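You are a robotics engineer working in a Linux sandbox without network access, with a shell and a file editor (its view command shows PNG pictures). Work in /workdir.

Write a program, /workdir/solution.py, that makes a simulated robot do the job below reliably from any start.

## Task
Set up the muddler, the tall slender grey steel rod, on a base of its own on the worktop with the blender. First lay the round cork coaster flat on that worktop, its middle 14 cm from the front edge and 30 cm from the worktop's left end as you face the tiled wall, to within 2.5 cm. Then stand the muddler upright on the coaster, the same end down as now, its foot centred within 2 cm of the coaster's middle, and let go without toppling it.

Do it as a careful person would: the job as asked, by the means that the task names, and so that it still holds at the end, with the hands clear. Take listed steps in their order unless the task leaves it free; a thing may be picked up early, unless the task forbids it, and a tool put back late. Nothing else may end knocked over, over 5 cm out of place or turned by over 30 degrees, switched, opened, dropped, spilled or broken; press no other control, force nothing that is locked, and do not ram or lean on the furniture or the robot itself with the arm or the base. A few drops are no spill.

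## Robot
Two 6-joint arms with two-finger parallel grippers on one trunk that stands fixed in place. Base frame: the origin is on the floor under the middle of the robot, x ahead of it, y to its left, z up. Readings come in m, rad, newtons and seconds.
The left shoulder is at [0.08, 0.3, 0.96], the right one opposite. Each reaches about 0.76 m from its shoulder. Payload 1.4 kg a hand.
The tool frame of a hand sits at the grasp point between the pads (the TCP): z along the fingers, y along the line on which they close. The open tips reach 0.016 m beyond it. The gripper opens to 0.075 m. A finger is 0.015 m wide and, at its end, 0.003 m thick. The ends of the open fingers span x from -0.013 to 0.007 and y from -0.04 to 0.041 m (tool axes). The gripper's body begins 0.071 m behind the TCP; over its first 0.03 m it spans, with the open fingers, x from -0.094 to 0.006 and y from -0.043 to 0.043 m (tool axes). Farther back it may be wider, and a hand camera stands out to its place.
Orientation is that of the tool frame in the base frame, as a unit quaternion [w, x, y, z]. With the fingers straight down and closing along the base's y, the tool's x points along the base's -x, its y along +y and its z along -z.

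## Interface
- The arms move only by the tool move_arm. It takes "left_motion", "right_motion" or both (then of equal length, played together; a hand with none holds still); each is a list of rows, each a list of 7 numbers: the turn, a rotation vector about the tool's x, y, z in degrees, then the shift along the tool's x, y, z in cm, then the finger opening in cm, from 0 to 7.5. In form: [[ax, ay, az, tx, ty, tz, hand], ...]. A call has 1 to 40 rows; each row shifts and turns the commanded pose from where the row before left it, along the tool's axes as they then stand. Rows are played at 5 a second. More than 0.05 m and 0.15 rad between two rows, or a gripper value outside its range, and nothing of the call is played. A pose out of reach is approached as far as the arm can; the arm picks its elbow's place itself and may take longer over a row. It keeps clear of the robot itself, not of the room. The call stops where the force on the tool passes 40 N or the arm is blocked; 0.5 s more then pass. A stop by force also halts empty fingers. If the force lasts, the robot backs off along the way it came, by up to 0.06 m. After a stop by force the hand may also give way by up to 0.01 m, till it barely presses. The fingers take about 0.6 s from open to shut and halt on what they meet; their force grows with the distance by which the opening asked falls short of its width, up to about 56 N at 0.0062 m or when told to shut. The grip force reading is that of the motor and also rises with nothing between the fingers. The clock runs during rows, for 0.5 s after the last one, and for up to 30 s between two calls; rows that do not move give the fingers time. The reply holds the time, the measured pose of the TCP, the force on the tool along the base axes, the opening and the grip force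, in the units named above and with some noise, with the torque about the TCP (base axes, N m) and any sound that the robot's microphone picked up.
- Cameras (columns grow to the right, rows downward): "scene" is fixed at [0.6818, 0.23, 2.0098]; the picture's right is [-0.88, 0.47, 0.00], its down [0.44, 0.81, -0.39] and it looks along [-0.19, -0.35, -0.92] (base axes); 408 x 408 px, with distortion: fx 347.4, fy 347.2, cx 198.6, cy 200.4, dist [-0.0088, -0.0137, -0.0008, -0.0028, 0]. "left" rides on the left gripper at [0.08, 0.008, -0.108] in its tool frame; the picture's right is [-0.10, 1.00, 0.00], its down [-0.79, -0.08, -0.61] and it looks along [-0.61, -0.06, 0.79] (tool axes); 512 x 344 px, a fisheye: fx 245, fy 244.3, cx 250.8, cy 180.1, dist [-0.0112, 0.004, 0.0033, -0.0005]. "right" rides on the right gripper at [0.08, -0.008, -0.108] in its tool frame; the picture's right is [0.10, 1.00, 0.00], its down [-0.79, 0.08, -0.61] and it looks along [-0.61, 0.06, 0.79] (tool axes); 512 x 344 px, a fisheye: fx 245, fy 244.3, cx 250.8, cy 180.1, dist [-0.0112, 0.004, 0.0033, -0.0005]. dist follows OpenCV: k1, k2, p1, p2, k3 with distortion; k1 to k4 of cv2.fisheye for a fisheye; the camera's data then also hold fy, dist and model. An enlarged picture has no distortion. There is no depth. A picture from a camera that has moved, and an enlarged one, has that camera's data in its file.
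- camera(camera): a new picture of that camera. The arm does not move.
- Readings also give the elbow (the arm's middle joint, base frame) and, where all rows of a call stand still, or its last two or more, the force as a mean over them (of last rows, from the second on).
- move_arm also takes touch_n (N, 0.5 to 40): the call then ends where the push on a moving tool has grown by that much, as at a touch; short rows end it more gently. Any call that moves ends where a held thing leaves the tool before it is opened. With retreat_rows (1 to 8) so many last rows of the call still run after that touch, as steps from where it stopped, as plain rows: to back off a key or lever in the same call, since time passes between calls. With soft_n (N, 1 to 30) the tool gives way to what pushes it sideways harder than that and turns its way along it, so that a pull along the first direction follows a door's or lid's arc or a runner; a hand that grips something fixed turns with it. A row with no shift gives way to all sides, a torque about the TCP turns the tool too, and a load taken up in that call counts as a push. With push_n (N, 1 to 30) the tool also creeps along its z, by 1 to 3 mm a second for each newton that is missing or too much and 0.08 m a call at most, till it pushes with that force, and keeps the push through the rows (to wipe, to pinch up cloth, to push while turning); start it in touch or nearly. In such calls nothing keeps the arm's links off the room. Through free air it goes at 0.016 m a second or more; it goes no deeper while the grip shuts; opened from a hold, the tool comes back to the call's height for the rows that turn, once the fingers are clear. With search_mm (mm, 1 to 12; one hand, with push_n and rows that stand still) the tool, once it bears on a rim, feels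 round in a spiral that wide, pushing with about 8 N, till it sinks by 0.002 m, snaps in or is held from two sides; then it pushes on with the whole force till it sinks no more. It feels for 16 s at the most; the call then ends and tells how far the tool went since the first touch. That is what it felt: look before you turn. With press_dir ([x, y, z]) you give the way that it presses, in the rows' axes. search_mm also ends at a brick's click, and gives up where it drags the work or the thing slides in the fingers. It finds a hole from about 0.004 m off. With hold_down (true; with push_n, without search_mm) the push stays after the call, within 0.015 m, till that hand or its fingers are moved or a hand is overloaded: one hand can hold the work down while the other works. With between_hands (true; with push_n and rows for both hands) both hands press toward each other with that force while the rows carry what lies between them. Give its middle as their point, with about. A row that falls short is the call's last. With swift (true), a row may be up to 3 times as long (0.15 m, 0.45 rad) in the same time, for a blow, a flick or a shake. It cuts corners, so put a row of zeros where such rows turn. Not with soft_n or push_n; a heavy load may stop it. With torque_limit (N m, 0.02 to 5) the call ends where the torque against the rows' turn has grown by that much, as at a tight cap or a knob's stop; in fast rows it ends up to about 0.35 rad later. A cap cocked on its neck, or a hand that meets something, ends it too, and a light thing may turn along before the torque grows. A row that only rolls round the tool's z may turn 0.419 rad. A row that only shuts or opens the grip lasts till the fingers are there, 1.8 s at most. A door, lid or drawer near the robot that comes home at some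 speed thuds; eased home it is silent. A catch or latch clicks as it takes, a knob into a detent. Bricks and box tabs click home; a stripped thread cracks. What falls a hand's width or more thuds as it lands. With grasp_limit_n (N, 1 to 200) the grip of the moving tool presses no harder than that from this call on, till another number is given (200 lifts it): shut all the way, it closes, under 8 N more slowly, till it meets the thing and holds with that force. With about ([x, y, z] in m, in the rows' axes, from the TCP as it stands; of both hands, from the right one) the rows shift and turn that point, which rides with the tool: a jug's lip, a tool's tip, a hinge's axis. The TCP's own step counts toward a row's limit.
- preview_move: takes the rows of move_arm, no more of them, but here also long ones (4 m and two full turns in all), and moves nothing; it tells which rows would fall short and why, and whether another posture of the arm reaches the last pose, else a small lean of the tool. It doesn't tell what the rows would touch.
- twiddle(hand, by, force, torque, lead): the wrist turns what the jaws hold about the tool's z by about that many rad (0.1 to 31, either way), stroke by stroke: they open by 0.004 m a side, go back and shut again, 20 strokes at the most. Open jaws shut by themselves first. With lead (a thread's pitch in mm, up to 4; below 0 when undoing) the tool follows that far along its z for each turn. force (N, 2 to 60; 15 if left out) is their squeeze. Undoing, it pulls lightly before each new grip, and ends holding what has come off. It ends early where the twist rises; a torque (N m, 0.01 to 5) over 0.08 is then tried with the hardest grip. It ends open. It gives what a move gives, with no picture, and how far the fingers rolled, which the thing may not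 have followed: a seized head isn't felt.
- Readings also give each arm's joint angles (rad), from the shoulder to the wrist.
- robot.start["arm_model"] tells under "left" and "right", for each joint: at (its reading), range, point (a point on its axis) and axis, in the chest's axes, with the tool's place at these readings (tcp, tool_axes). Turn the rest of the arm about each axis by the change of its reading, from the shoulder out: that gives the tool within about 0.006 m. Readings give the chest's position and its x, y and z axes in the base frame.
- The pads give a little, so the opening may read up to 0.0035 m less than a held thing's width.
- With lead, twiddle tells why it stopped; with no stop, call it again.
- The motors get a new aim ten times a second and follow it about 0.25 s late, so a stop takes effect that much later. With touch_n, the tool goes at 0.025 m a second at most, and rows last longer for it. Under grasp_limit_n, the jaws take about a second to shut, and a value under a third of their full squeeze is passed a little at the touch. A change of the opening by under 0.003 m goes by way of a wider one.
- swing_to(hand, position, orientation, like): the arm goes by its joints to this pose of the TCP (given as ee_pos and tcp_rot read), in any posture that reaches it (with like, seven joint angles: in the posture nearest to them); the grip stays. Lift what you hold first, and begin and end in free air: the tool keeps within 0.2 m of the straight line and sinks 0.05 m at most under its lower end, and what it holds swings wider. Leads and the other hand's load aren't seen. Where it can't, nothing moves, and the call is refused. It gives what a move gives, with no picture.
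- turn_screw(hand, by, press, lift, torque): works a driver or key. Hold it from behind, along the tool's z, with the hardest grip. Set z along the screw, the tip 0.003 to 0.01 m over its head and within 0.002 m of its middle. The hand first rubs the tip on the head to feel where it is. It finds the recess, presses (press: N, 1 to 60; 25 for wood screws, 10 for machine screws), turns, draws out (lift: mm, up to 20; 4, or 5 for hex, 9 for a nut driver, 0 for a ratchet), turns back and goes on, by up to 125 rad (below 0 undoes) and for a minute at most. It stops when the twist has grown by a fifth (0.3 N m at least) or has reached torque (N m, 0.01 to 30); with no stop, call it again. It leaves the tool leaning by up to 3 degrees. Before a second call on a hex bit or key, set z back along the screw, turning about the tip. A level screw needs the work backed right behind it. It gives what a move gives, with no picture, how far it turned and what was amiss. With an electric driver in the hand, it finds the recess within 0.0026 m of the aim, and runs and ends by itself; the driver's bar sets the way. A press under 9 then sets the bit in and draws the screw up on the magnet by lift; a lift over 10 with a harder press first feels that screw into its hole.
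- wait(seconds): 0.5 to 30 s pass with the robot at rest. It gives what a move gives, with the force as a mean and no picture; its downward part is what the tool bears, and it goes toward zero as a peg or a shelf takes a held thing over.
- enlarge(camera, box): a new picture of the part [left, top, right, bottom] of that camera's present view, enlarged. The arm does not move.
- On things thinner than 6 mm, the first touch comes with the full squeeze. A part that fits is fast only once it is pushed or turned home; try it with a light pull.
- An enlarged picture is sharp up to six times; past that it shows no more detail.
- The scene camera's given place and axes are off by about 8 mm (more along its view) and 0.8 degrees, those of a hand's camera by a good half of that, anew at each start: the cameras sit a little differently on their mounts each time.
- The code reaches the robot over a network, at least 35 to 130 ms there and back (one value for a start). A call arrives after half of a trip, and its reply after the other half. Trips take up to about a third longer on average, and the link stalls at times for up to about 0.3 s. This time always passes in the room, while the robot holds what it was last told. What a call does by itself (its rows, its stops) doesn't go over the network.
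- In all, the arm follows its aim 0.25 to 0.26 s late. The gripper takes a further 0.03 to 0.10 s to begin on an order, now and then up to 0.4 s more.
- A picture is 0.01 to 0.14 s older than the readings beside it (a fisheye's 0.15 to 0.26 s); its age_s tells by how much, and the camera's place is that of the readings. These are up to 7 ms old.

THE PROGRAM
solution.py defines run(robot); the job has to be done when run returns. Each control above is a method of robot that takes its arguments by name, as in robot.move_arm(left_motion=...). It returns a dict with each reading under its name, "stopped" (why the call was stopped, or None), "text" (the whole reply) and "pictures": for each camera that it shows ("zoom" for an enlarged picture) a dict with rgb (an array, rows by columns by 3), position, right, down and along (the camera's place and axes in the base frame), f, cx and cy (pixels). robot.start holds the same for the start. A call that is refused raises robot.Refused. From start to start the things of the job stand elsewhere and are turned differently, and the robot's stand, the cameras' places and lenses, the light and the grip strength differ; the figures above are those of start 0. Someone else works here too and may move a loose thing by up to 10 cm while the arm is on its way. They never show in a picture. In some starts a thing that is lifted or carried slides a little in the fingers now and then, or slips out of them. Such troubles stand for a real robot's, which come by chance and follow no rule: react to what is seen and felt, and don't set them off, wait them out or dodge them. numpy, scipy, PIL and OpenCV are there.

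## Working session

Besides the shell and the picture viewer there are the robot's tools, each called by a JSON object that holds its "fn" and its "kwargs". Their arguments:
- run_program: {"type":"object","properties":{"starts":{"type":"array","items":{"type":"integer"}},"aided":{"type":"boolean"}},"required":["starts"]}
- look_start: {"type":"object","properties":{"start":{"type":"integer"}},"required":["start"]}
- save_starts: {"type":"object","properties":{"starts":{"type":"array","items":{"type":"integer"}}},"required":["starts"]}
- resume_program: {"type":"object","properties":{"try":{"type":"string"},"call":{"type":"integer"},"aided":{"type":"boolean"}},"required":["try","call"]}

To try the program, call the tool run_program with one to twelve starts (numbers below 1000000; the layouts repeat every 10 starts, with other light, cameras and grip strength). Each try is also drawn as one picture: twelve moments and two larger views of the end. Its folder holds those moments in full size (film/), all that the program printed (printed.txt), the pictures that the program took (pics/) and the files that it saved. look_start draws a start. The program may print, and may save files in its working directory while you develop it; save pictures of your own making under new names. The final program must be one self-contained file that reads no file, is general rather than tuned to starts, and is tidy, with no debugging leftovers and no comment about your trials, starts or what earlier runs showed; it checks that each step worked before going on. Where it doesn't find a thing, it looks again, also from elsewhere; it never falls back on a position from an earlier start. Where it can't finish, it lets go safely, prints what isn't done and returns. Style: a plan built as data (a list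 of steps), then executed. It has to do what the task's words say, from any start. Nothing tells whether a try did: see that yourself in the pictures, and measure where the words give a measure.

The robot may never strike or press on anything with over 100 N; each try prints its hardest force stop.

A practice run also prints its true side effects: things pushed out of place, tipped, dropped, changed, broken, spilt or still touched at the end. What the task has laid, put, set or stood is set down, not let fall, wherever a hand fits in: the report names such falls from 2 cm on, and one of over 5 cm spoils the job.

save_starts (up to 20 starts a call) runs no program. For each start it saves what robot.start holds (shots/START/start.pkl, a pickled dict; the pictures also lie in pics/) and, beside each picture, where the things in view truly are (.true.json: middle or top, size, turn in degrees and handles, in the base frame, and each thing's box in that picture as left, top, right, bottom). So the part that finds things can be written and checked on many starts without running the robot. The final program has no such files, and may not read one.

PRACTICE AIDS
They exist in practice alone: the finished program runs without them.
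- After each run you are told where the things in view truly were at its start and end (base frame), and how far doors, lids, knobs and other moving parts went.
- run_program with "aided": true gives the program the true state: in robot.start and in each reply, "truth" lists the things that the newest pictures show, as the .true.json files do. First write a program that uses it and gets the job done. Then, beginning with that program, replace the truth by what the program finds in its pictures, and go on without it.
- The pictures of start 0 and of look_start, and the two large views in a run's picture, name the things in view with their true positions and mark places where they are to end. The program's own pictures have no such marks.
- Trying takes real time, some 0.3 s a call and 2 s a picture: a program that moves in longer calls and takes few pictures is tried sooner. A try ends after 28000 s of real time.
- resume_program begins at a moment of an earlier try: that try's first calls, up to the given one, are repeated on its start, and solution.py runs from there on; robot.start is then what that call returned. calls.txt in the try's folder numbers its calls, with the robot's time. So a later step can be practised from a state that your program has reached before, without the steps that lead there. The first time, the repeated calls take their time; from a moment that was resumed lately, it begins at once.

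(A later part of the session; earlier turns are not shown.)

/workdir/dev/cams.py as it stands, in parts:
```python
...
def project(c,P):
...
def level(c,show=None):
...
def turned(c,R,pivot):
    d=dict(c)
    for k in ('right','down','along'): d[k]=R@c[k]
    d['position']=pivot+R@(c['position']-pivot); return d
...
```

```bash
cd /workdir; cut -c1-230 runs/005_start1/printed.txt | head -56 | sed 's/ None \[\]//; s/ q \[.*\]//'; cd runs/005_start1/pics; ls | grep png | tr '\n' ' '
```

```text
left t 1.4 pos [0.3064 0.2989 0.9907] err [-1.4  0.  -4.3] None F [-0.3, -0.5, -1.4] open 0.0748 0.0
left t 4.6 pos [0.3292 0.2996 1.0949] err [-0.8 -0.4  4.9] [ 0.3 -0.5 -0.2] F [0.3, 1.8, 0.8] open 0.0748 0.1
right t 5.9 pos [ 0.3051 -0.301   0.9927] err [-0.4 -0.3 -2.3] None F [-0.3, -0.4, -2.4] open 0.0751 0.1
right t 9.1 pos [ 0.3296 -0.2998  1.0949] err [-0.4  0.2  4.9] [-0.2 -0.5 -0.1] F [0.0, 0.5, 2.9] open 0.0751 0.0
  skew left [-0.91  2.77 -4.59] [0.09 0.15 0.3 ]
  skew right [-2.56 -2.58 -0.59] [0.07 0.14 0.29]
left t 11.7 pos [0.43   0.2104 0.9734] err [1.4 2.5 0.4] [-0.3 -0.7  0.7] F [-5.8, 2.6, -3.7] open 0.0 45.6
left t 12.5 pos [0.4302 0.2075 0.9568] err [ 1.6 -0.4  3.8] [ 0.   0.2 -0.1] F [2.3, -1.0, 1.3] open 0.0 46.0
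left t 15.1 pos [0.4333 0.2067 0.9394] err None None F [1.3, 0.7, 5.3] open 0.0 46.6
   TRUTH ([0.643, -0.172, 1.012], 0, [0.91, 1.115]) [0.451, 0.202, 0.913]
left t 16.4 pos [0.4343 0.2067 0.9392] err None None F [1.5, 0.4, 5.5] open 0.0 46.0
   TRUTH ([0.643, -0.172, 1.012], 0, [0.91, 1.115]) [0.452, 0.202, 0.913]
left t 21.8 pos [0.5125 0.0365 0.9395] err [8.2 5.8 0.3] [-0.7 -3.3  1.3] F [-9.0, 7.0, 4.9] open 0.0 46.5
   TRUTH ([0.643, -0.172, 1.012], 0, [0.91, 1.115]) [0.531, 0.049, 0.913]
left t 22.8 pos [0.501  0.0333 0.9431] err [ -6.6  -4.4 -36.4] [ 1.4  4.7 -0.9] F [5.3, -2.3, -0.7] open 0.0 46.0
   TRUTH ([0.643, -0.172, 1.012], 0, [0.91, 1.115]) [0.527, 0.046, 0.913]
left t 25.7 pos [0.3313 0.3008 1.098 ] err [1.3 0.8 8. ] [-0.5 -0.2 -1.1] F [2.4, -1.9, -0.6] open 0.0 46.0
right t 29.4 pos [0.5096 0.0302 0.9606] err [ -1.3  -3.9 -12.4] [-1.   1.  -0.5] F [7.2, 5.1, 0.7] open 0.0 45.9
right t 30.5 pos [0.5142 0.0373 0.9618] err [3.3 3.2 8.8] [ 1.  -1.1  0.2] F [4.7, 4.3, 0.4] open 0.0 46.0
right t 33.1 pos [0.5142 0.0376 0.9337] err None None F [6.9, 6.4, 3.6] open 0.0 46.0
   TRUTH ([0.643, -0.172, 1.012], 0, [0.91, 1.115]) [0.527, 0.047, 0.913]
right t 34.5 pos [0.5144 0.0384 0.9331] err None None F [5.7, 3.6, 4.8] open 0.0 45.9
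   TRUTH ([0.643, -0.172, 1.012], 0, [0.91, 1.115]) [0.528, 0.047, 0.913]
right t 35.6 pos [0.5129 0.0326 0.933 ] err [ 7.5 13.2 -0.1] [ 2.  -2.5  0.9] F [9.8, 9.4, 5.5] open 0.0 46.0
   TRUTH ([0.643, -0.172, 1.012], 0, [0.91, 1.115]) [0.526, 0.045, 0.913]
right t 36.6 pos [0.5019 0.0198 0.9558] err [ -7.   -9.8 -17.2] [-2.9  3.5 -0.1] F [10.0, 8.9, 2.9] open 0.0 45.7
   TRUTH ([0.643, -0.172, 1.012], 0, [0.91, 1.115]) [0.525, 0.044, 0.913]
right t 39.8 pos [ 0.328  -0.301   1.0952] err [-2.  -1.   5.2] [ 0.4 -1.2 -0.8] F [1.2, 0.0, -0.5] open 0.0 46.2
right t 43.3 pos [0.5042 0.0301 0.9688] err [-4.7 -2.  -4.2] [-0.1  0.8 -0. ] F [-3.1, -2.7, 0.0] open 0.0 46.2
right t 44.2 pos [0.5063 0.0317 0.949 ] err [-2.6 -0.4 -4. ] [-0.4  0.8  0. ] F [1.3, 0.7, -0.5] open 0.0 46.2
right t 46.8 pos [0.5097 0.0347 0.9333] err None None F [6.6, 4.8, 4.7] open 0.0 46.0
   TRUTH ([0.643, -0.172, 1.012], 0, [0.91, 1.115]) [0.526, 0.045, 0.913]
right t 48.2 pos [0.5101 0.0351 0.9332] err None None F [5.4, 3.0, 4.7] open 0.0 46.4
   TRUTH ([0.643, -0.172, 1.012], 0, [0.91, 1.115]) [0.527, 0.046, 0.913]
right t 49.3 pos [0.5102 0.0312 0.9328] err [ 7.1 13.1 -0.4] [ 2.1 -2.6  0.6] F [6.3, 6.1, 4.4] open 0.0 45.9
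   TRUTH ([0.643, -0.172, 1.012], 0, [0.91, 1.115]) [0.526, 0.045, 0.913]
right t 50.3 pos [0.4993 0.0194 0.9538] err [ -6.9  -8.8 -19. ] [-2.8  3.6  0.2] F [9.5, 7.7, 3.1] open 0.0 45.8
   TRUTH ([0.643, -0.172, 1.012], 0, [0.91, 1.115]) [0.525, 0.044, 0.913]
right t 53.5 pos [ 0.3277 -0.301   1.1004] err [-2.3 -1.  10.4] [ 0.2 -1.  -0.9] F [1.5, -2.2, 5.2] open 0.0 45.1
left t 55.5 pos [0.3733 0.1281 1.0552] err [-2.8  2.1 -4.8] [-0.3  0.3  0.9] F [-5.1, 1.2, -2.9] open 0.0749 0.0
right t 57.9 pos [ 0.5407 -0.1953  1.0134] err [-4.6 -1.9 -6.6] [-0.1  0.1 -0.1] F [-5.3, -3.2, -2.9] open 0.0746 0.1
right t 58.6 pos [ 0.5455 -0.1922  1.0206] err [0.2 1.2 0.6] [-0.1 -0.   0.1] F [-4.1, -1.4, -1.5] open 0.0746 0.0
  skew right [-2.54 -2.06 -0.3 ] [0.09 0.19 0.3 ]
right t 60.3 pos [ 0.5485 -0.1906  1.0403] err [ 3.2  2.8 -4.7] [0.  1.3 0.3] F [4.5, 0.2, 0.9] open 0.0746 0.1
right t 61.1 pos [ 0.545  -0.1925  1.0453] err [-0.3  0.9  0.3] [ 0.1 -0.1  0.3] F [6.5, 1.0, 1.0] open 0.0746 0.1
  skew right [-2.65 -1.93 -0.44] [0.07 0.17 0.35]
right t 62.9 pos [ 0.6    -0.1815  1.0492] err [-3.9 -0.9  4.2] [ 0.1 -0.6  0.1] F [-8.0, -1.9, -2.5] open 0.0746 0.0
right t 63.7 pos [ 0.604  -0.1807  1.0456] err [ 0.1 -0.1  0.6] [-0.1 -0.3 -0.3] F [-8.1, -2.8, -3.3] open 0.0746 0.0
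  skew right [-3.1  -2.05 -0.99] [0.08 0.18 0.33]
right t 65.1 pos [ 0.6484 -0.1716  1.0464] err [ 0.5 -0.7  1.4] [-0.  -0.1  0. ] F [-7.3, -1.8, -2.1] open 0.0746 0.2
right t 65.8 pos [ 0.6483 -0.1711  1.0467] err [ 0.4 -0.2  1.7] [-0.  -0.2  0. ] F [-2.1, 0.1, -0.3] open 0.0746 0.1
  skew right [-2.86 -2.23 -0.8 ] [0.08 0.19 0.35]
right t 69.2 pos [ 0.6485 -0.1714  1.0468] err None None F [-3.1, 0.2, -0.6] open 0.026 58.9
   TRUTH ([0.643, -0.173, 1.013], 0, [0.91, 1.115]) [0.525, 0.044, 0.913]
  skew right [-2.67 -2.09 -0.72] [0.08 0.19 0.39]
right t 71.0 pos [ 0.6452 -0.1721  1.054 ] err [ -3.3  -0.7 -17.8] [-0.5  2.3 -0.1] F [-6.3, -2.1, -4.5] open 0.026 58.9
000_left.png 000_right.png 000_scene.png 006_left.png 007_right.png 008_scene.png 010_scene.png 018_scene.png 020_scene.png 028_scene.png 030_scene.png 038_scene.png 043_right.png 044_zoom.png 045_scene.png 048_right.png 049_scene.png 052_right.png 053_scene.png 056_right.png 061_right.png 063_right.png 067_right.png 068_left.png 073_right.png 074_left.png 081_right.png 082_left.png 
```

```bash
cd /workdir; cut -c1-230 runs/005_start1/printed.txt | sed -n '56,62p' | sed 's/ None \[\]//'; python3 - <<'E'
import cv2,numpy as np
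p='runs/005_start1/pics/'
f=lambda n: cv2.imread(p+n+'.png')[::-1,::-1]
a=np.hstack([f('056_right'),f('063_right'),f('073_right')])
b=np.hstack([f('068_left'),f('074_left'),f('081_right')])
z=cv2.resize(f('044_zoom'),(688,688))[:,194:494]
cv2.imwrite('dev/a.png',np.hstack([np.vstack([a,b]),z]))
E
```

```text
right t 71.0 pos [ 0.6452 -0.1721  1.054 ] err [ -3.3  -0.7 -17.8] [-0.5  2.3 -0.1] F [-6.3, -2.1, -4.5] open 0.026 58.9 q [0.232, 0.457, 0.0, 1.438, 0.019, 1.637, 0.021]
   TRUTH ([0.638, -0.174, 1.019], 3, [0.916, 1.123]) [0.525, 0.044, 0.913]
  skew right [-2.73 -2.39 -0.73] [0.07 0.17 0.39]
right t 75.9 pos [0.5277 0.041  1.0649] err [ 2.7 -3.  -6.9] [-1.1  0.8 -0.4] F [-1.2, -1.3, -0.6] open 0.0261 60.0 q [0.649, 0.365, 0.0, 1.543, -0.012, 1.639, 0.012]
   TRUTH ([0.522, 0.038, 1.025], 1, [0.922, 1.128]) [0.525, 0.044, 0.913]
right t 76.7 pos [0.5269 0.043  1.067 ] err [ 1.9 -1.  -4.8] [-0.8  0.5 -0.1] F [-0.2, 0.2, -2.3] open 0.0261 59.9 q [0.651, 0.363, 0.0, 1.543, -0.017, 1.639, 0.016]
   TRUTH ([0.522, 0.04, 1.027], 1, [0.924, 1.13]) [0.525, 0.044, 0.913]
```

View /workdir/dev/a.png

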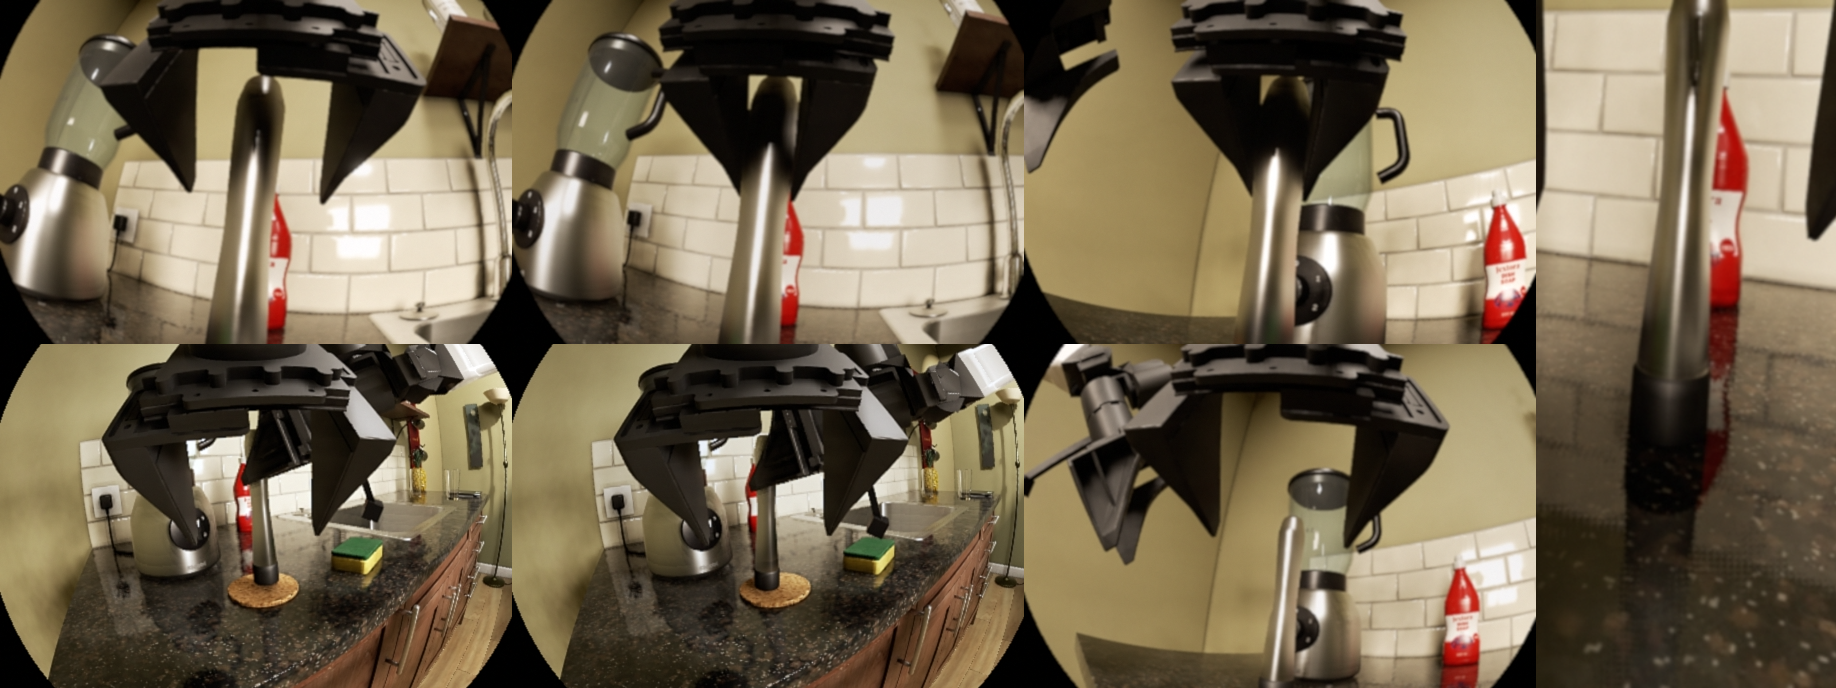

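```bash
cd /workdir; cat > dev/lib2.py <<'E'
import numpy as np, cv2, pickle
from scipy.spatial.transform import Rotation as Rot
np.set_printoptions(precision=4,suppress=True,linewidth=160)
TOP=0.91
UP=np.array([0,0,1.0])
def hand_rot(heading,pitch):
    z=np.array([np.cos(pitch)*np.cos(heading),np.cos(pitch)*np.sin(heading),-np.sin(pitch)])
    y=np.array([-np.sin(heading),np.cos(heading),0.0])
    return np.column_stack([np.cross(y,z),y,z])
def rv(R): return Rot.from_matrix(R).as_rotvec()
def rm(w): return Rot.from_rotvec(w).as_matrix()
class Arm:
    def __init__(s,robot,side):
        s.robot,s.side=robot,side; s.r=robot.start; s.grip=7.5
        s.base=np.array([0.06,0.3 if side=='left' else -0.3,0]); s.skew=np.eye(3)
        s.aim=(s.pos,s.read_rot)
    @property
    def pos(s): return np.array(s.r[s.side+'_ee_pos'])
    @property
    def read_rot(s):
        w,x,y,z=s.r[s.side+'_tcp_rot']; return Rot.from_quat([x,y,z,w]).as_matrix()
    @property
    def rot(s): return s.read_rot@s.skew
    def get(s,k): return s.r[s.side+'_'+k]
    def heading(s,p): return np.arctan2(p[1]-s.base[1],p[0]-s.base[0])
    def out(s,p): h=s.heading(p); return np.array([np.cos(h),np.sin(h),0])
    def radius(s,p): return np.linalg.norm((p-s.base)[:2])
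    def facing(s,p,pitch): return hand_rot(s.heading(p),np.radians(pitch))
    def command(s,q,Q,step=0.03,turn=0.1,rest=0):
        p,R=s.aim; q=np.asarray(q,float); w=rv(R.T@Q); rows=[]
        n=max(1,int(np.ceil(max(np.linalg.norm(q-p)/step,np.linalg.norm(w)/turn))))
        for i in range(n):
            rows.append([*np.degrees(w/n),*((R@rm(w*i/n)).T@(q-p)/n*100),s.grip])
        rows+=[[0]*6+[s.grip]]*rest
        rows=np.array(rows,float).tolist()
        s.aim=(q,Q)
        for i in range(0,len(rows),40):
            s.r=s.robot.move_arm(**{s.side+'_motion':rows[i:i+40]})
            if s.r['stopped'] or 'out of reach' in s.r['text']:
                print('!!',s.r['stopped'],[l for l in s.r['text'].split('\n') if 'reach' in l])
                s.aim=(s.pos,s.read_rot); break
    def go(s,p,R,step=0.03,trims=0,tol=0.003,lead=0):
        Q=R@s.skew.T
        s.command(p+lead,Q,step); s.say(p,R)
        for _ in range(trims):
            e=p-s.pos; w=rv(Q@s.read_rot.T)
            if np.linalg.norm(e)<tol and np.linalg.norm(w)<0.015: break
            s.command(s.aim[0]+e,rm(w)@s.aim[1],min(step,0.01)); s.say(p,R)
    def fingers(s,g,n=1): s.grip=g; s.command(*s.aim,rest=n-1); s.say()
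    def say(s,p=None,R=None):
        e='' if p is None else ((s.pos-p)*1000).round(0)
        a='' if R is None else np.degrees(rv(R.T@s.rot)).round(1)
        T=truth(s.r); t=T.get('steel muddler'); c=T.get('coaster')
        print(s.side[0],s.r['clock'],s.pos,'err',e,a,'lag',((s.pos-s.aim[0])*1000).round(0),np.degrees(rv(s.aim[1].T@s.read_rot)).round(1),'F',s.get('contact_force'),s.get('opening'),s.get('grasp_force'),'|',t and (t['centre'],t['tilt'],t['foot_top_z'][0]),c and c['centre'][:2])
def truth(r): return {t['name']:t for t in r.get('truth',[])}
E
cat > dev/e3.py <<'E'
LOG=[]
def shot(robot,tag,cam,A=None,box=None):
    r=robot.camera(camera=cam) if box is None else robot.enlarge(camera=cam,box=box)
    c=r['pictures'][cam if box is None else 'zoom']
    KNOWN.update(truth(r))
    LOG.append(dict(tag=tag,cam=c,truth=dict(KNOWN),side=cam,pos=A and A.pos,rot=A and A.read_rot,skew=A and A.skew,grip=A and A.get('opening')))
    return c
KNOWN={}
def where(n): return np.array(KNOWN[n]['centre'])
def skew(robot,A,tag):
    c=shot(robot,tag,A.side,A)
    E,sd=level(turned(c,A.rot@A.read_rot.T,A.pos)); A.skew=A.read_rot.T@E@A.rot
    print('  skew',tag,np.degrees(rv(A.skew)).round(2),sd.round(2))
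def rest(A): A.go(np.array([0.30,A.base[1],1.09]),hand_rot(0,np.radians(20)))
def run(robot):
    try: job(robot)
    finally: pickle.dump(LOG,open('log.pkl','wb'))
def job(robot):
    KNOWN.update(truth(robot.start))
    L,R=Arm(robot,'left'),Arm(robot,'right')
    for A in (L,R):
        if A.pos[2]<0.99: A.go(np.array([*A.pos[:2],0.995]),A.rot)
        rest(A); skew(robot,A,'rest_'+A.side)
    sc=shot(robot,'scene0','scene')
    w=np.array(KNOWN['left back bar worktop']['top']); goal=np.array([w[0]-0.17,w[1],0.913])
    for x0,x1 in ((0.26,0.56),(0.54,0.84)):
        for y0,y1 in ((-0.40,0.02),(0.0,0.42)):
            px=project(sc,np.array([[x,y,TOP] for x in (x0,x1) for y in (y0,y1)]))
            lo,hi=np.clip(px.min(0),0,408),np.clip(px.max(0),0,408)
            shot(robot,'tile','scene',box=[int(a) for a in (*lo,*hi)])
    for it in range(4):
        if it: shot(robot,'scene','scene')
        c=where('coaster'); print('COASTER off',((c-goal)*1000).round(0))
        if np.linalg.norm((goal-c)[:2])<0.008: break
        A=min((L,R),key=lambda A:(A.radius(c)>0.58,max(A.radius(c),A.radius(goal))))
        A.grip=0
        tcp=lambda c: c-A.out(c)*(0.015+0.009)+UP*0.018
        p=tcp(c); A.go(p+UP*0.07,A.facing(p,57)); shot(robot,'hover',A.side,A)
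        c=where('coaster'); p=tcp(c); A.go(p+UP*0.025,A.facing(p,57),trims=1,tol=0.006); shot(robot,'low',A.side,A)
        if np.linalg.norm(where('coaster')-c)>0.01:
            print('MOVED',where('coaster')-c); c=where('coaster'); p=tcp(c); A.go(p+UP*0.025,A.facing(p,57),trims=1,tol=0.006)
        A.go(p-UP*0.018,A.facing(p,57),step=0.008)
        if it==0: shot(robot,'press',A.side,A)
        p0=A.pos; c0=np.array(truth(A.r).get('coaster',KNOWN['coaster'])['centre'])
        q=p0+(goal-c0); over=A.radius(q)-0.56
        if over>0: q=q-A.out(q)*over
        A.go(q*[1,1,0]+UP*(p[2]-0.018),A.facing(q,57),step=0.01)
        for _ in range(3):
            e=(q-A.pos)*[1,1,0]
            if np.linalg.norm(e)<0.003: break
            A.command(A.aim[0]+e,A.aim[1],0.005); A.say(q)
        c1=np.array(truth(A.r).get('coaster',KNOWN['coaster'])['centre'])
        print('DRAG hand',((A.pos-p0)*1000).round(0),'coaster',((c1-c0)*1000).round(0))
        p=A.pos; A.command(p,A.read_rot,0.01); A.say()
        A.go(p+UP*0.05,A.facing(p,50),step=0.015)
        rest(A)
    R.grip=7.5; R.fingers(7.5); skew(robot,R,'viewA')
    R.go(np.array([0.33,-0.12,1.09]),hand_rot(np.radians(-10),np.radians(20))); skew(robot,R,'viewB')
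    c=where('coaster'); d=L.out(c); L.grip=7.5
    L.go((c-0.19*d)*[1,1,0]+UP*1.06,L.facing(c,45)); skew(robot,L,'watch')
    for back in (0.13,0.05,0.0):
        for _ in range(2):
            m=where('steel muddler'); rad=R.radius(m)
            pitch=20 if rad<0.66 else 15 if rad<0.68 else 10 if rad<0.70 else 5 if rad<0.715 else 0
            hgt=max(0.135,0.085+0.08*np.cos(np.radians(pitch))-0.108*np.sin(np.radians(pitch)))
            p=(m-(back-0.004)*R.out(m))*[1,1,0]+UP*(TOP+hgt)
            R.go(p,R.facing(m,pitch),step=0.03 if back>0.1 else 0.015,trims=0 if back>0.1 else 2); skew(robot,R,f'near{back}')
            if np.linalg.norm(where('steel muddler')-m)<0.005: break
            print('MOVED muddler',where('steel muddler')-m)
    R.fingers(4); R.fingers(0,2); z0=R.pos[2]; pitch=np.degrees(np.arcsin(-R.rot[2,2]))
    p=R.pos+UP*0.022; R.go(p,R.facing(p,pitch),step=0.006,trims=2,lead=UP*0.008); skew(robot,R,'lifted')
    lead=(R.aim[0]-R.pos)*UP; tilt=rv(R.read_rot.T@R.aim[1])*[0,1,0]
    c=where('coaster'); p=c*[1,1,0]+UP*(z0+0.022)
    R.command(p+lead,R.facing(p,pitch)@R.skew.T@rm(tilt),0.012); R.say(p,R.facing(p,pitch))
    for _ in range(2):
        e=p-R.pos; w=rv(R.facing(p,pitch)@R.rot.T)
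        R.command(R.aim[0]+e,rm(w)@R.aim[1],0.01); R.say(p,R.facing(p,pitch))
    shot(robot,'above',L.side,L); shot(robot,'aboveR',R.side,R)
    for k in range(8):
        R.command(R.aim[0]-UP*0.004,R.aim[1]); R.say(p,R.facing(p,pitch))
    shot(robot,'down',L.side,L); shot(robot,'down_scene','scene')
    g=R.get('opening')*100
    R.fingers(g+0.4,2); R.fingers(g+1.2); R.fingers(7.5)
    p=R.pos-0.12*R.out(c); R.go(p,R.facing(p,pitch),step=0.015)
    shot(robot,'done',L.side,L); skew(robot,R,'doneR')
    rest(R); rest(L); shot(robot,'end','scene')
E
cat dev/lib2.py dev/cams.py dev/e3.py > solution.py
```

```text
(no output)
```

{"fn": "run_program", "kwargs": {"starts": [2,3], "aided": true}}

```text
start 2: the program ran to its end; ended at 141 s after 109 calls; force stops 0; side effects: none; picture: runs/006_start2/film.png
truly, at the start (base frame, m): coaster middle [0.448, 0.124, 0.913], turned 1.0 degrees; left back bar worktop top [0.688, -0.073, 0.91], turned -90.0 degrees; steel muddler middle [0.615, -0.331, 1.012], turned 26.0 degrees; sponge middle [0.49, -0.23, 0.926]; blender speed dial middle [0.619, 0.004, 0.995], turned to 0.0 degrees (shut 0.0, open 120.0); blender middle [0.71, 0.02, 0.985], turned -80.0 degrees
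truly, at the end (base frame, m): coaster middle [0.48, 0.08, 0.913], turned -1.0 degrees; left back bar worktop top [0.688, -0.073, 0.91], turned -90.0 degrees; steel muddler middle [0.491, 0.073, 1.018], turned 71.0 degrees; sponge middle [0.49, -0.23, 0.926]; blender speed dial middle [0.619, 0.004, 0.995], turned to 0.0 degrees (shut 0.0, open 120.0)
truly, parts that move: blender speed dial turns from 0 (shut) to 120 (open) degrees: 0 at the start, 0 to 0 on the way, 0 at the end; back bar cupboard door turns from 0 (shut) to 94 (open) degrees: 0 at the start, 0 to 0 on the way, 0 at the end; tap spout turns from 0 (shut) to 60 (open) degrees: 0 at the start, 0 to 0 on the way, 0 at the end
.4802 0.0807 1.0665] err [ 0.  1. -0.] [-0.3  0.2 -0.1] lag [ -2.  -4. -10.] [-0.1  2.1 -0. ] F [-1.0, -2.1, -0.2] 0.0237 59.9 | ([0.483, 0.067, 1.032], 1, 0.929) [0.48, 0.08]
r 125.8 [0.4801 0.0808 1.0646] err [ 0.  1. -2.] [-0.3  0.2 -0.1] lag [-2. -4. -8.] [-0.1  2.1 -0. ] F [0.0, -0.1, 1.4] 0.0237 59.5 | ([0.483, 0.068, 1.031], 1, 0.928) [0.48, 0.08]
r 126.6 [0.4799 0.0808 1.0611] err [-0.  1. -6.] [-0.3  0.2 -0.1] lag [-2. -4. -8.] [-0.1  2.1 -0. ] F [-2.6, -3.7, -0.3] 0.0237 60.0 | ([0.483, 0.067, 1.027], 1, 0.924) [0.48, 0.08]
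r 127.4 [0.4795 0.0808 1.0572] err [ -1.   1. -10.] [-0.3  0.2 -0.1] lag [-2. -4. -7.] [-0.1  2.1 -0. ] F [0.9, 0.4, 0.4] 0.0237 60.1 | ([0.483, 0.067, 1.023], 1, 0.92) [0.48, 0.08]
r 128.1 [0.4799 0.0813 1.0529] err [ -0.   1. -14.] [-0.3  0.2 -0.1] lag [-2. -4. -8.] [-0.1  2.1 -0. ] F [1.7, -0.2, 1.4] 0.0237 60.1 | ([0.483, 0.068, 1.019], 1, 0.916) [0.48, 0.08]
r 128.9 [0.4807 0.0818 1.0526] err [  1.   2. -14.] [-0.3 -0.5 -0. ] lag [-1. -3. -4.] [-0.1  1.3 -0. ] F [0.4, -0.2, 0.6] 0.0237 60.2 | ([0.484, 0.069, 1.019], 1, 0.916) [0.48, 0.08]
r 129.6 [0.4819 0.0831 1.0528] err [  2.   3. -14.] [-0.3 -1.3 -0. ] lag [ 0. -2.  0.] [-0.1  0.6 -0. ] F [0.7, -0.4, 2.4] 0.0237 59.2 | ([0.486, 0.07, 1.019], 1, 0.916) [0.48, 0.08]
r 130.4 [0.4824 0.0833 1.053 ] err [  2.   3. -14.] [-0.2 -1.9 -0. ] lag [ 1. -2.  4.] [-0.1 -0.  -0. ] F [1.0, 0.3, 2.0] 0.0237 59.9 | ([0.486, 0.071, 1.019], 2, 0.916) [0.48, 0.08]
r 131.8 [0.4828 0.0837 1.0532] err   lag [ 1. -1.  5.] [-0.3 -0.7 -0. ] F [0.6, -0.1, 3.1] 0.0274 0.3 | ([0.49, 0.073, 1.019], 0, 0.916) [0.48, 0.08]
r 132.8 [0.4828 0.0837 1.0528] err   lag [ 1. -1.  4.] [-0.2 -0.5 -0. ] F [0.5, -1.0, 2.3] 0.0354 0.1 | ([0.491, 0.073, 1.018], 0, 0.916) [0.48, 0.08]
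r 133.8 [0.4827 0.0837 1.0527] err   lag [ 1. -1.  4.] [-0.2 -0.5 -0. ] F [0.0, -1.1, 1.8] 0.0751 0.1 | ([0.491, 0.073, 1.018], 0, 0.916) [0.48, 0.08]
r 136.1 [0.397  0.0065 1.0512] err [ 3.  3. -2.] [ 0.  -0.5  0.1] lag [ 3.  3. -2.] [ 0.  -0.5  0.1] F [2.8, 3.0, 1.4] 0.0751 0.1 | ([0.491, 0.073, 1.018], 0, 0.916) [0.48, 0.08]
  skew doneR [ 2.64  3.32 -0.86] [0.13 0.18 0.24]
r 139.1 [ 0.303  -0.2997  1.0866] err [ 3.  0. -3.] [-0.5  0.2 -0.1] lag [ 3.  0. -3.] [-0.5  0.2 -0.1] F [0.5, 1.3, -0.6] 0.0751 0.1 | ([0.491, 0.073, 1.018], 0, 0.916) [0.48, 0.08]
l 141.0 [0.2988 0.2993 1.0921] err [-1. -1.  2.] [-0.   0.3  0.1] lag [-1. -1.  2.] [-0.   0.3  0.1] F [0.6, -3.6, 0.4] 0.0752 0.0 | ([0.491, 0.073, 1.018], 0, 0.916) [0.48, 0.08]

start 3: the program ran to its end; ended at 146 s after 104 calls; force stops 1, the hardest at 40 N; side effects: none; picture: runs/006_start3/film.png
truly, at the start (base frame, m): coaster middle [0.377, 0.234, 0.913], turned 180.0 degrees; left back bar worktop top [0.638, -0.023, 0.91], turned -90.0 degrees; steel muddler middle [0.683, -0.154, 1.012], turned 130.0 degrees; sponge middle [0.44, -0.18, 0.926]; blender speed dial middle [0.569, 0.054, 0.995], turned to 0.0 degrees (shut 0.0, open 120.0); blender middle [0.66, 0.07, 0.985], turned -80.0 degrees; blender jug middle [0.664, 0.045, 1.163], turned -80.0 degrees
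truly, at the end (base frame, m): coaster middle [0.423, 0.166, 0.913], turned 179.0 degrees; left back bar worktop top [0.638, -0.023, 0.91], turned -90.0 degrees; steel muddler middle [0.425, 0.171, 1.018], turned 170.0 degrees; sponge middle [0.44, -0.18, 0.926]; blender speed dial middle [0.569, 0.054, 0.995], turned to 0.0 degrees (shut 0.0, open 120.0); blender jug middle [0.664, 0.045, 1.163], turned -80.0 degrees; blender middle [0.66, 0.07, 0.985], turned -80.0 degrees
truly, parts that move: blender speed dial turns from 0 (shut) to 120 (open) degrees: 0 at the start, 0 to 0 on the way, 0 at the end; back bar cupboard door turns from 0 (shut) to 94 (open) degrees: 0 at the start, 0 to 0 on the way, 0 at the end
1.069 ] err [-0.  1.  1.] [-0.1 -0.2  0.1] lag [-6. -4. -4.] [-0.7  1.6  0.3] F [0.1, 1.3, 1.1] 0.0254 57.6 | ([0.42, 0.163, 1.034], 0, 0.931) [0.423, 0.165]
r 129.9 [0.4225 0.1651 1.0641] err [-1.  0. -4.] [-0.1  0.2  0.2] lag [-6. -5. -5.] [-0.7  2.   0.3] F [0.9, -0.7, 1.2] 0.0254 57.9 | ([0.419, 0.162, 1.029], 0, 0.927) [0.423, 0.165]
r 130.7 [0.4228 0.1656 1.0604] err [-0.  1. -7.] [-0.1  0.   0.1] lag [-6. -4. -4.] [-0.6  1.8  0.2] F [4.0, 3.2, 2.1] 0.0254 58.4 | ([0.419, 0.163, 1.025], 0, 0.923) [0.423, 0.165]
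r 131.5 [0.4229 0.1651 1.0551] err [ -0.   0. -13.] [-0.1  0.3  0.1] lag [-6. -5. -6.] [-0.6  2.1  0.2] F [-1.2, -0.7, -0.2] 0.0254 58.0 | ([0.419, 0.162, 1.02], 0, 0.917) [0.423, 0.165]
r 132.3 [0.4231 0.166  1.0534] err [  0.   1. -14.] [-0.  -0.   0.2] lag [-5. -4. -3.] [-0.6  1.8  0.3] F [0.7, 0.7, 0.8] 0.0254 57.8 | ([0.42, 0.163, 1.019], 0, 0.916) [0.423, 0.165]
r 133.1 [0.4237 0.167  1.0535] err [  1.   2. -14.] [-0.1 -0.8  0.1] lag [-5. -3.  1.] [-0.7  0.9  0.3] F [2.0, 0.2, 2.7] 0.0254 57.6 | ([0.42, 0.164, 1.019], 1, 0.916) [0.423, 0.165]
r 133.9 [0.4251 0.1684 1.0536] err [  2.   3. -14.] [-0.  -1.7  0.1] lag [-3. -2.  5.] [-0.5  0.   0.3] F [-2.5, -2.2, 1.2] 0.0254 58.3 | ([0.422, 0.166, 1.019], 2, 0.916) [0.423, 0.165]
r 134.7 [0.4254 0.1691 1.0533] err [  2.   4. -14.] [-0.  -2.3  0.2] lag [-3. -1.  8.] [-0.5 -0.5  0.3] F [1.1, 0.5, 2.7] 0.0254 58.0 | ([0.423, 0.167, 1.019], 2, 0.916) [0.423, 0.166]
r 136.3 [0.4258 0.1686 1.0538] err   lag [-3. -1.  9.] [-0.5 -0.5  0.3] F [-0.2, 0.0, -0.5] 0.0293 0.0 | ([0.425, 0.17, 1.018], 0, 0.916) [0.423, 0.166]
r 137.3 [0.4255 0.1688 1.0538] err   lag [-3. -1.  9.] [-0.7 -0.5  0.3] F [0.9, 0.8, 0.4] 0.0375 0.1 | ([0.425, 0.171, 1.018], 0, 0.916) [0.423, 0.166]
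r 138.5 [0.4258 0.1687 1.0538] err   lag [-3. -1.  9.] [-0.7 -0.5  0.3] F [0.2, 0.0, -0.6] 0.0752 0.0 | ([0.425, 0.171, 1.018], 0, 0.916) [0.423, 0.166]
r 140.9 [0.3514 0.0762 1.0555] err [-1.  2.  2.] [-0.1 -0.2 -0. ] lag [-1.  2.  2.] [-0.1 -0.2 -0. ] F [5.3, 5.0, 1.9] 0.0752 0.2 | ([0.425, 0.171, 1.018], 0, 0.916) [0.423, 0.166]
  skew doneR [ 1.4  -0.26  1.01] [0.15 0.21 0.27]
r 144.4 [ 0.2993 -0.3011  1.0866] err [-1. -1. -3.] [-0.4  0.4  0.2] lag [-1. -1. -3.] [-0.4  0.3  0.2] F [0.3, -1.5, -5.2] 0.0752 0.0 | ([0.425, 0.171, 1.018], 0, 0.916) [0.423, 0.166]
l 146.2 [0.2991 0.2997 1.0918] err [-1. -0.  2.] [0.4 0.9 0.5] lag [-1. -0.  2.] [0.4 0.9 0.5] F [0.6, 2.2, 5.8] 0.0751 0.0 | ([0.425, 0.171, 1.018], 0, 0.916) [0.423, 0.166]
```

```bash
cd /workdir; for s in 2 3; do echo == $s; sed 's/| ([^)]*)//' runs/006_start$s/printed.txt | awk '/COASTER/{n++} n<=1 || /COASTER|DRAG|!!|MOVED/' | cut -c1-200 | head -40; done; grep -B3 -A2 '!!' runs/006_start3/printed.txt | cut -c1-250; ls runs/006_start2
```

```text
== 2
l 1.4 [0.3958 0.3043 0.9887] err [-2.  2. -6.] [-0.   0.8 -0.2] lag [-2.  2. -6.] [-0.   0.8 -0.2] F [-4.8, -0.8, -3.9] 0.0752 0.1  [0.448, 0.124]
l 4.5 [0.2989 0.3008 1.0902] err [-1.  1.  0.] [-0.2  0.2 -0. ] lag [-1.  1.  0.] [-0.2  0.2 -0. ] F [0.5, -1.1, 4.5] 0.0752 0.0  [0.448, 0.124]
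  skew rest_left [ 0.05  0.72 -0.37] [0.09 0.15 0.34]
r 6.0 [ 0.308  -0.3024  0.9885] err [-0.  0. -6.] [ 0.1  0.9 -0. ] lag [-0.  0. -6.] [ 0.1  0.9 -0. ] F [-1.7, -0.6, -2.9] 0.075 0.1  [0.448, 0.124]
r 9.2 [ 0.2991 -0.2991  1.0903] err [-1.  1.  0.] [0.1 0.4 0.1] lag [-1.  1.  0.] [0.1 0.4 0.1] F [0.8, -2.3, 3.2] 0.075 0.1  [0.448, 0.124]
  skew rest_right [ 0.36  3.53 -0.8 ] [0.07 0.14 0.28]
COASTER off [-70. 197.   0.]
r 13.2 [0.4321 0.1034 1.0018] err [ 0. -3.  1.] [ 0.6 -0.3  0.4] lag [ 0. -3.  1.] [ 0.6 -0.3  0.3] F [-8.5, -9.9, -5.0] 0.0 44.9  [0.448, 0.124]
r 14.2 [0.4328 0.1045 0.9498] err [ 1. -2. -6.] [0.7 1.  0.4] lag [ 1. -2. -6.] [0.7 1.  0.4] F [6.5, 6.7, 2.5] 0.0 45.7  [0.448, 0.124]
r 14.9 [0.4319 0.1068 0.9548] err [ 0.  1. -1.] [-0.3  0.1  0.1] lag [ 1. -1. -7.] [0.5 1.1 0.5] F [2.5, 3.1, -0.1] 0.0 45.2  [0.448, 0.124]
r 17.0 [0.4376 0.1129 0.9439] err [ 6.  7. 31.] [-0.1 -4.   0. ] lag [ 6.  7. 31.] [-0.1 -4.  -0. ] F [2.6, 1.6, 6.5] 0.0 45.1  [0.45, 0.126]
r 21.8 [ 0.5079 -0.0469  0.9374] err [ 2. 39. 24.] [-6.4 -5.7 -1. ] lag [ 2. 39. 24.] [-6.5 -5.6 -0.6] F [4.6, 7.3, 5.8] 0.0 44.8  [0.456, 0.115]
r 23.9 [ 0.515  -0.0945  0.9373] err [ 9. -8. -7.]  lag [12. 31. 24.] [-4.5 -6.3 -0.6] F [5.1, 5.8, 4.2] 0.0 45.0  [0.456, 0.115]
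r 25.1 [ 0.5135 -0.0966  0.9371] err [  8. -10.  -7.]  lag [20. 20. 24.] [-2.6 -6.9 -0.3] F [4.5, 2.7, 3.8] 0.0 45.1  [0.456, 0.115]
r 26.2 [ 0.5105 -0.0947  0.9375] err [ 5. -9. -6.]  lag [25. 12. 24.] [-0.8 -7.1 -0.3] F [6.1, 1.8, 3.5] 0.0 45.3  [0.456, 0.115]
DRAG hand [  73. -208.   -6.] coaster [  6. -11.   0.]
r 27.6 [ 0.5112 -0.0955  0.938 ] err   lag [ 1. -1.  0.] [ 0.3 -0.2 -0. ] F [-3.8, -1.9, 0.0] 0.0 45.4  [0.456, 0.115]
r 29.0 [ 0.5094 -0.0975  0.9775] err [ -1.  -3. -10.] [-0.   0.9 -0.2] lag [ -1.  -3. -10.] [-0.   0.9 -0.2] F [-0.2, -1.0, -3.6] 0.0 45.3  [0.456, 0.115]
r 31.7 [ 0.3014 -0.2993  1.0944] err [1. 1. 4.] [-0.4 -0.5 -0.1] lag [1. 1. 4.] [-0.4 -0.5 -0.1] F [1.2, 4.3, 1.3] 0.0 45.4  [0.456, 0.115]
COASTER off [-62. 188.   0.]
DRAG hand [  66. -198.   -6.] coaster [  7. -13.   0.]
COASTER off [-54. 176.   0.]
DRAG hand [  58. -184.   -6.] coaster [  8. -16.   0.]
COASTER off [-45. 161.   0.]
DRAG hand [  47. -171.   -6.] coaster [  5. -10.   0.]
== 3
l 3.2 [0.2994 0.2996 1.0908] err [-1. -0.  1.] [-0.2  0.5 -0. ] lag [-1. -0.  1.] [-0.2  0.5 -0. ] F [1.0, 2.5, 2.2] 0.0749 0.0  [0.377, 0.234]
  skew rest_left [-2.24 -0.24 -1.57] [0.1  0.16 0.32]
r 6.6 [ 0.2986 -0.3008  1.0914] err [-1. -1.  1.] [-0.1  0.1  0.1] lag [-1. -1.  1.] [-0.1  0.1  0.1] F [0.1, -2.2, 3.2] 0.0751 0.1  [0.377, 0.234]
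  skew rest_right [-0.37 -1.21  1.33] [0.06 0.14 0.26]
COASTER off [-91. 257.   0.]
l 9.3 [0.3533 0.2395 1.0005] err [-0.  1. -1.] [-0.5 -0.2 -0.3] lag [-0.  1. -1.] [-0.6 -0.2 -0.3] F [-4.0, 1.2, -4.0] 0.0 43.5  [0.377, 0.234]
l 10.4 [0.3538 0.2395 0.9602] err [0. 1. 4.] [-0.6 -0.4 -0.3] lag [0. 1. 4.] [-0.6 -0.4 -0.3] F [1.0, 0.4, 2.7] 0.0 42.6  [0.377, 0.234]
l 12.3 [0.3652 0.2378 0.9337] err [12. -1. 21.] [-0.7 -3.8 -0.1] lag [12. -1. 21.] [-0.8 -3.8  0.1] F [-2.3, 0.5, 12.2] 0.0 42.6  [0.38, 0.233]
!! stopped in row 11 (left hand): the force on the tool passed its limit at 40 N (the readings are from after the stop); the commanded pose is now the measured one []
l 15.1 [0.3999 0.161  0.9291] err [-53. 179.  16.] [-13.4  -3.5 -14.5] lag [0. 0. 0.] [0. 0. 0.] F [-0.6, 0.5, 0.3] 0.0 0.1  [0.392, 0.222]
l 23.3 [ 0.4512 -0.0157  0.9322] err [-2.  2. -1.]  lag [-2.  2.  3.] [ 0.8 -0.  -0.3] F [-1.1, 3.4, -0.7] 0.0 0.1  [0.392, 0.222]
l 24.1 [ 0.4529 -0.0174  0.9317] err [-0.  1. -2.]  lag [-2.  3.  3.] [ 0.7  0.1 -0.2] F [-4.7, 4.9, -0.7] 0.0 0.1  [0.392, 0.222]
DRAG hand [  88. -255.   -2.] coaster [ 12. -11.   0.]
l 24.9 [ 0.4511 -0.0172  0.9291] err   lag [-2.  0. -3.] [ 0.4  0.3 -0. ] F [4.1, -4.3, 2.9] 0.0 0.0  [0.392, 0.222]
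l 26.2 [ 0.4488 -0.0168  0.9708] err [ -4.   1. -11.] [ 0.3  1.1 -0.5] lag [ -4.   1. -11.] [ 0.3  1.1 -0.5] F [-4.2, 1.3, -3.8] 0.0 0.0  [0.392, 0.222]
l 29.4 [0.3008 0.3027 1.093 ] err [1. 3. 3.] [ 0.2 -0.  -0.5] lag [1. 3. 3.] [ 0.2 -0.  -0.5] F [1.1, -2.8, 1.3] 0.0 0.0  [0.392, 0.222]
COASTER off [-76. 245.   0.]
DRAG hand [  78. -247.   -4.] coaster [  8. -14.   0.]
COASTER off [-66. 230.   0.]
DRAG hand [  73. -243.   -4.] coaster [ 10. -20.   0.]
COASTER off [-55. 209.   0.]
DRAG hand [  67. -232.   -4.] coaster [  9. -21.   0.]
l 9.3 [0.3533 0.2395 1.0005] err [-0.  1. -1.] [-0.5 -0.2 -0.3] lag [-0.  1. -1.] [-0.6 -0.2 -0.3] F [-4.0, 1.2, -4.0] 0.0 43.5 | ([0.683, -0.154, 1.012], 0, 0.91) [0.377, 0.234]
l 10.4 [0.3538 0.2395 0.9602] err [0. 1. 4.] [-0.6 -0.4 -0.3] lag [0. 1. 4.] [-0.6 -0.4 -0.3] F [1.0, 0.4, 2.7] 0.0 42.6 | ([0.683, -0.154, 1.012], 0, 0.91) [0.377, 0.234]
l 12.3 [0.3652 0.2378 0.9337] err [12. -1. 21.] [-0.7 -3.8 -0.1] lag [12. -1. 21.] [-0.8 -3.8  0.1] F [-2.3, 0.5, 12.2] 0.0 42.6 | ([0.683, -0.154, 1.012], 0, 0.91) [0.38, 0.233]
!! stopped in row 11 (left hand): the force on the tool passed its limit at 40 N (the readings are from after the stop); the commanded pose is now the measured one []
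l 15.1 [0.3999 0.161  0.9291] err [-53. 179.  16.] [-13.4  -3.5 -14.5] lag [0. 0. 0.] [0. 0. 0.] F [-0.6, 0.5, 0.3] 0.0 0.1 | ([0.683, -0.154, 1.012], 0, 0.91) [0.392, 0.222]
l 23.3 [ 0.4512 -0.0157  0.9322] err [-2.  2. -1.]  lag [-2.  2.  3.] [ 0.8 -0.  -0.3] F [-1.1, 3.4, -0.7] 0.0 0.1 | ([0.683, -0.154, 1.012], 0, 0.91) [0.392, 0.222]
calls.txt
film
film.png
log.pkl
pics
printed.txt
solution.py
```

```bash
cd /workdir; sed -n '1,/^def rest/p' dev/e3.py > dev/common.py; cat > dev/e4.py <<'E'
def run(robot):
    KNOWN.update(truth(robot.start))
    L,R=Arm(robot,'left'),Arm(robot,'right')
    for A in (L,R):
        if A.pos[2]<0.99: A.go(np.array([*A.pos[:2],0.995]),A.rot)
        rest(A); skew(robot,A,'rest_'+A.side)
    shot(robot,'scene0','scene')
    A=L
    now=lambda: np.array(truth(A.r)['coaster']['centre'])
    first=True
    for grip,pitch,roll,depth,step in ((0,57,0,0.018,0.008),(0,57,0,0.018,0.002),(0,57,0,0.008,0.004),(0,70,0,0.018,0.004),(0,85,0,0.018,0.004),(3,57,0,0.018,0.004),(3,65,20,0.018,0.004),(3,65,-20,0.018,0.004),(0,50,0,0.018,0.004),(0,57,0,0.04,0.004)):
        c=now(); A.grip=grip
        p=c+[-0.012,0.022,0.018]
        Q=A.facing(p,pitch); Q=rm(A.out(p)*np.radians(roll))@Q
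        if roll: p=p+[0,0.015*np.sign(roll),0.006]
        A.go(p+UP*0.03,Q); A.go(p-UP*depth,Q,step=0.008)
        if first:
            R.go(np.array([0.34,-0.05,1.02]),hand_rot(np.radians(62),np.radians(50))); r=shot(robot,'side','right',R)
            first=False
        p0,c0=A.pos,now()
        sgn=1
        A.command(A.aim[0]+[0.005,-0.045,0],A.aim[1],step); A.say()
        print('RESULT',grip,pitch,roll,depth,step,'hand',((A.pos-p0)*1000).round(0),'coaster',((now()-c0)*1000).round(0),A.get('contact_force'))
        A.command(A.pos,A.read_rot,0.01); A.go(A.pos+UP*0.04,Q)
        if now()[1]<0.06: break
    A.grip=7.5; A.go(np.array([0.36,0.10,0.99]),A.facing(np.array([0.36,0.10,0.99]),55))
    r=shot(robot,'side','right',R)
    px=project(r,A.pos); print(px)
    shot(robot,'tip','right',R,box=[int(a) for a in (*np.clip(px-55,0,344),*np.clip(px+55,0,(512,344)))])
E
cat dev/lib2.py dev/cams.py dev/common.py dev/e4.py > solution.py
```

```text
(no output)
```

{"fn": "run_program", "kwargs": {"starts": [3], "aided": true}}

```text
start 3: the program ran to its end; ended at 100 s after 60 calls; force stops 0; side effects: none; picture: runs/007_start3/film.png
truly, at the start (base frame, m): coaster middle [0.377, 0.234, 0.913], turned 180.0 degrees; left back bar worktop top [0.638, -0.023, 0.91], turned -90.0 degrees; steel muddler middle [0.683, -0.154, 1.012], turned 130.0 degrees; sponge middle [0.44, -0.18, 0.926]; blender speed dial middle [0.569, 0.054, 0.995], turned to 0.0 degrees (shut 0.0, open 120.0); blender middle [0.66, 0.07, 0.985], turned -80.0 degrees; blender jug middle [0.664, 0.045, 1.163], turned -80.0 degrees
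truly, at the end (base frame, m): coaster middle [0.408, 0.185, 0.913], turned 180.0 degrees; left back bar worktop top [0.638, -0.023, 0.91], turned -90.0 degrees; steel muddler middle [0.683, -0.154, 1.012], turned 130.0 degrees; sponge middle [0.44, -0.18, 0.926]; blender speed dial middle [0.569, 0.054, 0.995], turned to 0.0 degrees (shut 0.0, open 120.0); blender middle [0.66, 0.07, 0.985], turned -80.0 degrees; blender jug middle [0.664, 0.045, 1.163], turned -80.0 degrees; blender lid middle [0.66, 0.07, 1.272], turned -80.0 degrees
truly, parts that move: blender speed dial turns from 0 (shut) to 120 (open) degrees: 0 at the start, 0 to 0 on the way, 0 at the end
 err [ 0. -3.  3.] [-0.3  0.   0.4] lag [ 0. -3.  3.] [-0.3  0.1  0.4] F [3.7, -0.5, 1.9] 0.0299 0.0 | ([0.683, -0.154, 1.012], 0, 0.91) [0.396, 0.193]
l 74.8 [0.3859 0.197  0.941 ] err [ 2. -3. 22.] [ 0.5 -1.4  0.4] lag [ 2. -3. 22.] [ 0.4 -1.4  0.5] F [-3.5, 0.7, 10.7] 0.0297 0.0 | ([0.683, -0.154, 1.012], 0, 0.91) [0.396, 0.193]
l 77.8 [0.4037 0.1565 0.9409] err   lag [15.  1. 22.] [-0.6 -4.6  1.9] F [-2.1, 2.5, 6.8] 0.03 0.0 | ([0.683, -0.154, 1.012], 0, 0.91) [0.397, 0.192]
RESULT 3 65 -20 0.018 0.004 hand [ 18. -41.  -0.] coaster [ 1. -1.  0.] [-2.1, 2.5, 6.8]
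l 80.0 [0.4026 0.155  0.9834] err [-2. -1.  1.] [-0.4 -0.4  0.1] lag [-2. -1.  1.] [-0.4 -0.4  0.1] F [-3.6, 1.6, -3.3] 0.03 0.0 | ([0.683, -0.154, 1.012], 0, 0.91) [0.397, 0.192]
l 81.6 [0.3855 0.2115 0.9609] err [ 1. -3. -0.] [ 0.3  0.5 -0.4] lag [ 1. -3. -0.] [ 0.3  0.5 -0.4] F [4.9, 0.3, 1.8] 0.0 44.7 | ([0.683, -0.154, 1.012], 0, 0.91) [0.397, 0.192]
l 83.6 [0.3963 0.2091 0.934 ] err [11. -5. 21.] [ 0.1 -3.9 -0.3] lag [11. -5. 21.] [-0.  -3.9 -0. ] F [-1.5, 0.8, 7.2] 0.0 44.8 | ([0.683, -0.154, 1.012], 0, 0.91) [0.4, 0.191]
l 86.6 [0.4072 0.1734 0.9333] err   lag [17.  4. 20.] [-2.3 -4.9  0.3] F [-1.7, 2.9, 4.2] 0.0 44.2 | ([0.683, -0.154, 1.012], 0, 0.91) [0.401, 0.188]
RESULT 0 50 0 0.018 0.004 hand [ 11. -36.  -1.] coaster [ 1. -3.  0.] [-1.7, 2.9, 4.2]
l 88.8 [0.4063 0.1707 0.9747] err [-2. -2.  0.] [ 0.1 -0.   0.2] lag [-2. -2.  0.] [ 0.1 -0.   0.2] F [-5.7, 1.1, -2.8] 0.0 44.7 | ([0.683, -0.154, 1.012], 0, 0.91) [0.401, 0.188]
l 89.8 [0.3902 0.2069 0.9616] err [ 1. -3.  1.] [-0.1 -0.2 -0.2] lag [ 1. -3.  1.] [-0.1 -0.2 -0.1] F [1.7, -2.0, 0.1] 0.0 44.0 | ([0.683, -0.154, 1.012], 0, 0.91) [0.401, 0.188]
l 92.2 [0.414  0.201  0.9325] err [25. -9. 41.] [-0.3 -8.4  0.2] lag [25. -9. 41.] [-0.6 -8.3  0.7] F [-3.0, 0.7, 14.5] 0.0 44.5 | ([0.683, -0.154, 1.012], 0, 0.91) [0.406, 0.187]
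l 95.2 [0.4296 0.1743 0.9315] err   lag [36.  9. 40.] [-5.  -9.4  0.5] F [-1.6, 5.2, 9.6] 0.0 44.4 | ([0.683, -0.154, 1.012], 0, 0.91) [0.408, 0.185]
RESULT 0 57 0 0.04 0.004 hand [ 16. -27.  -1.] coaster [ 2. -2.  0.] [-1.6, 5.2, 9.6]
l 98.0 [0.4294 0.1709 0.9751] err [-2. -3.  1.] [-0.3 -0.2  0. ] lag [-2. -3.  1.] [-0.3 -0.2  0. ] F [-4.3, 1.9, -3.0] 0.0 44.2 | ([0.683, -0.154, 1.012], 0, 0.91) [0.408, 0.185]
l 99.4 [0.3629 0.0977 0.9902] err [ 3. -2.  0.] [-0.4  0.1 -0.1] lag [ 3. -2.  0.] [-0.4  0.1 -0.1] F [4.8, -2.0, 2.3] 0.075 0.2 | ([0.683, -0.154, 1.012], 0, 0.91) [0.408, 0.185]
[285.8726 181.1898]
```

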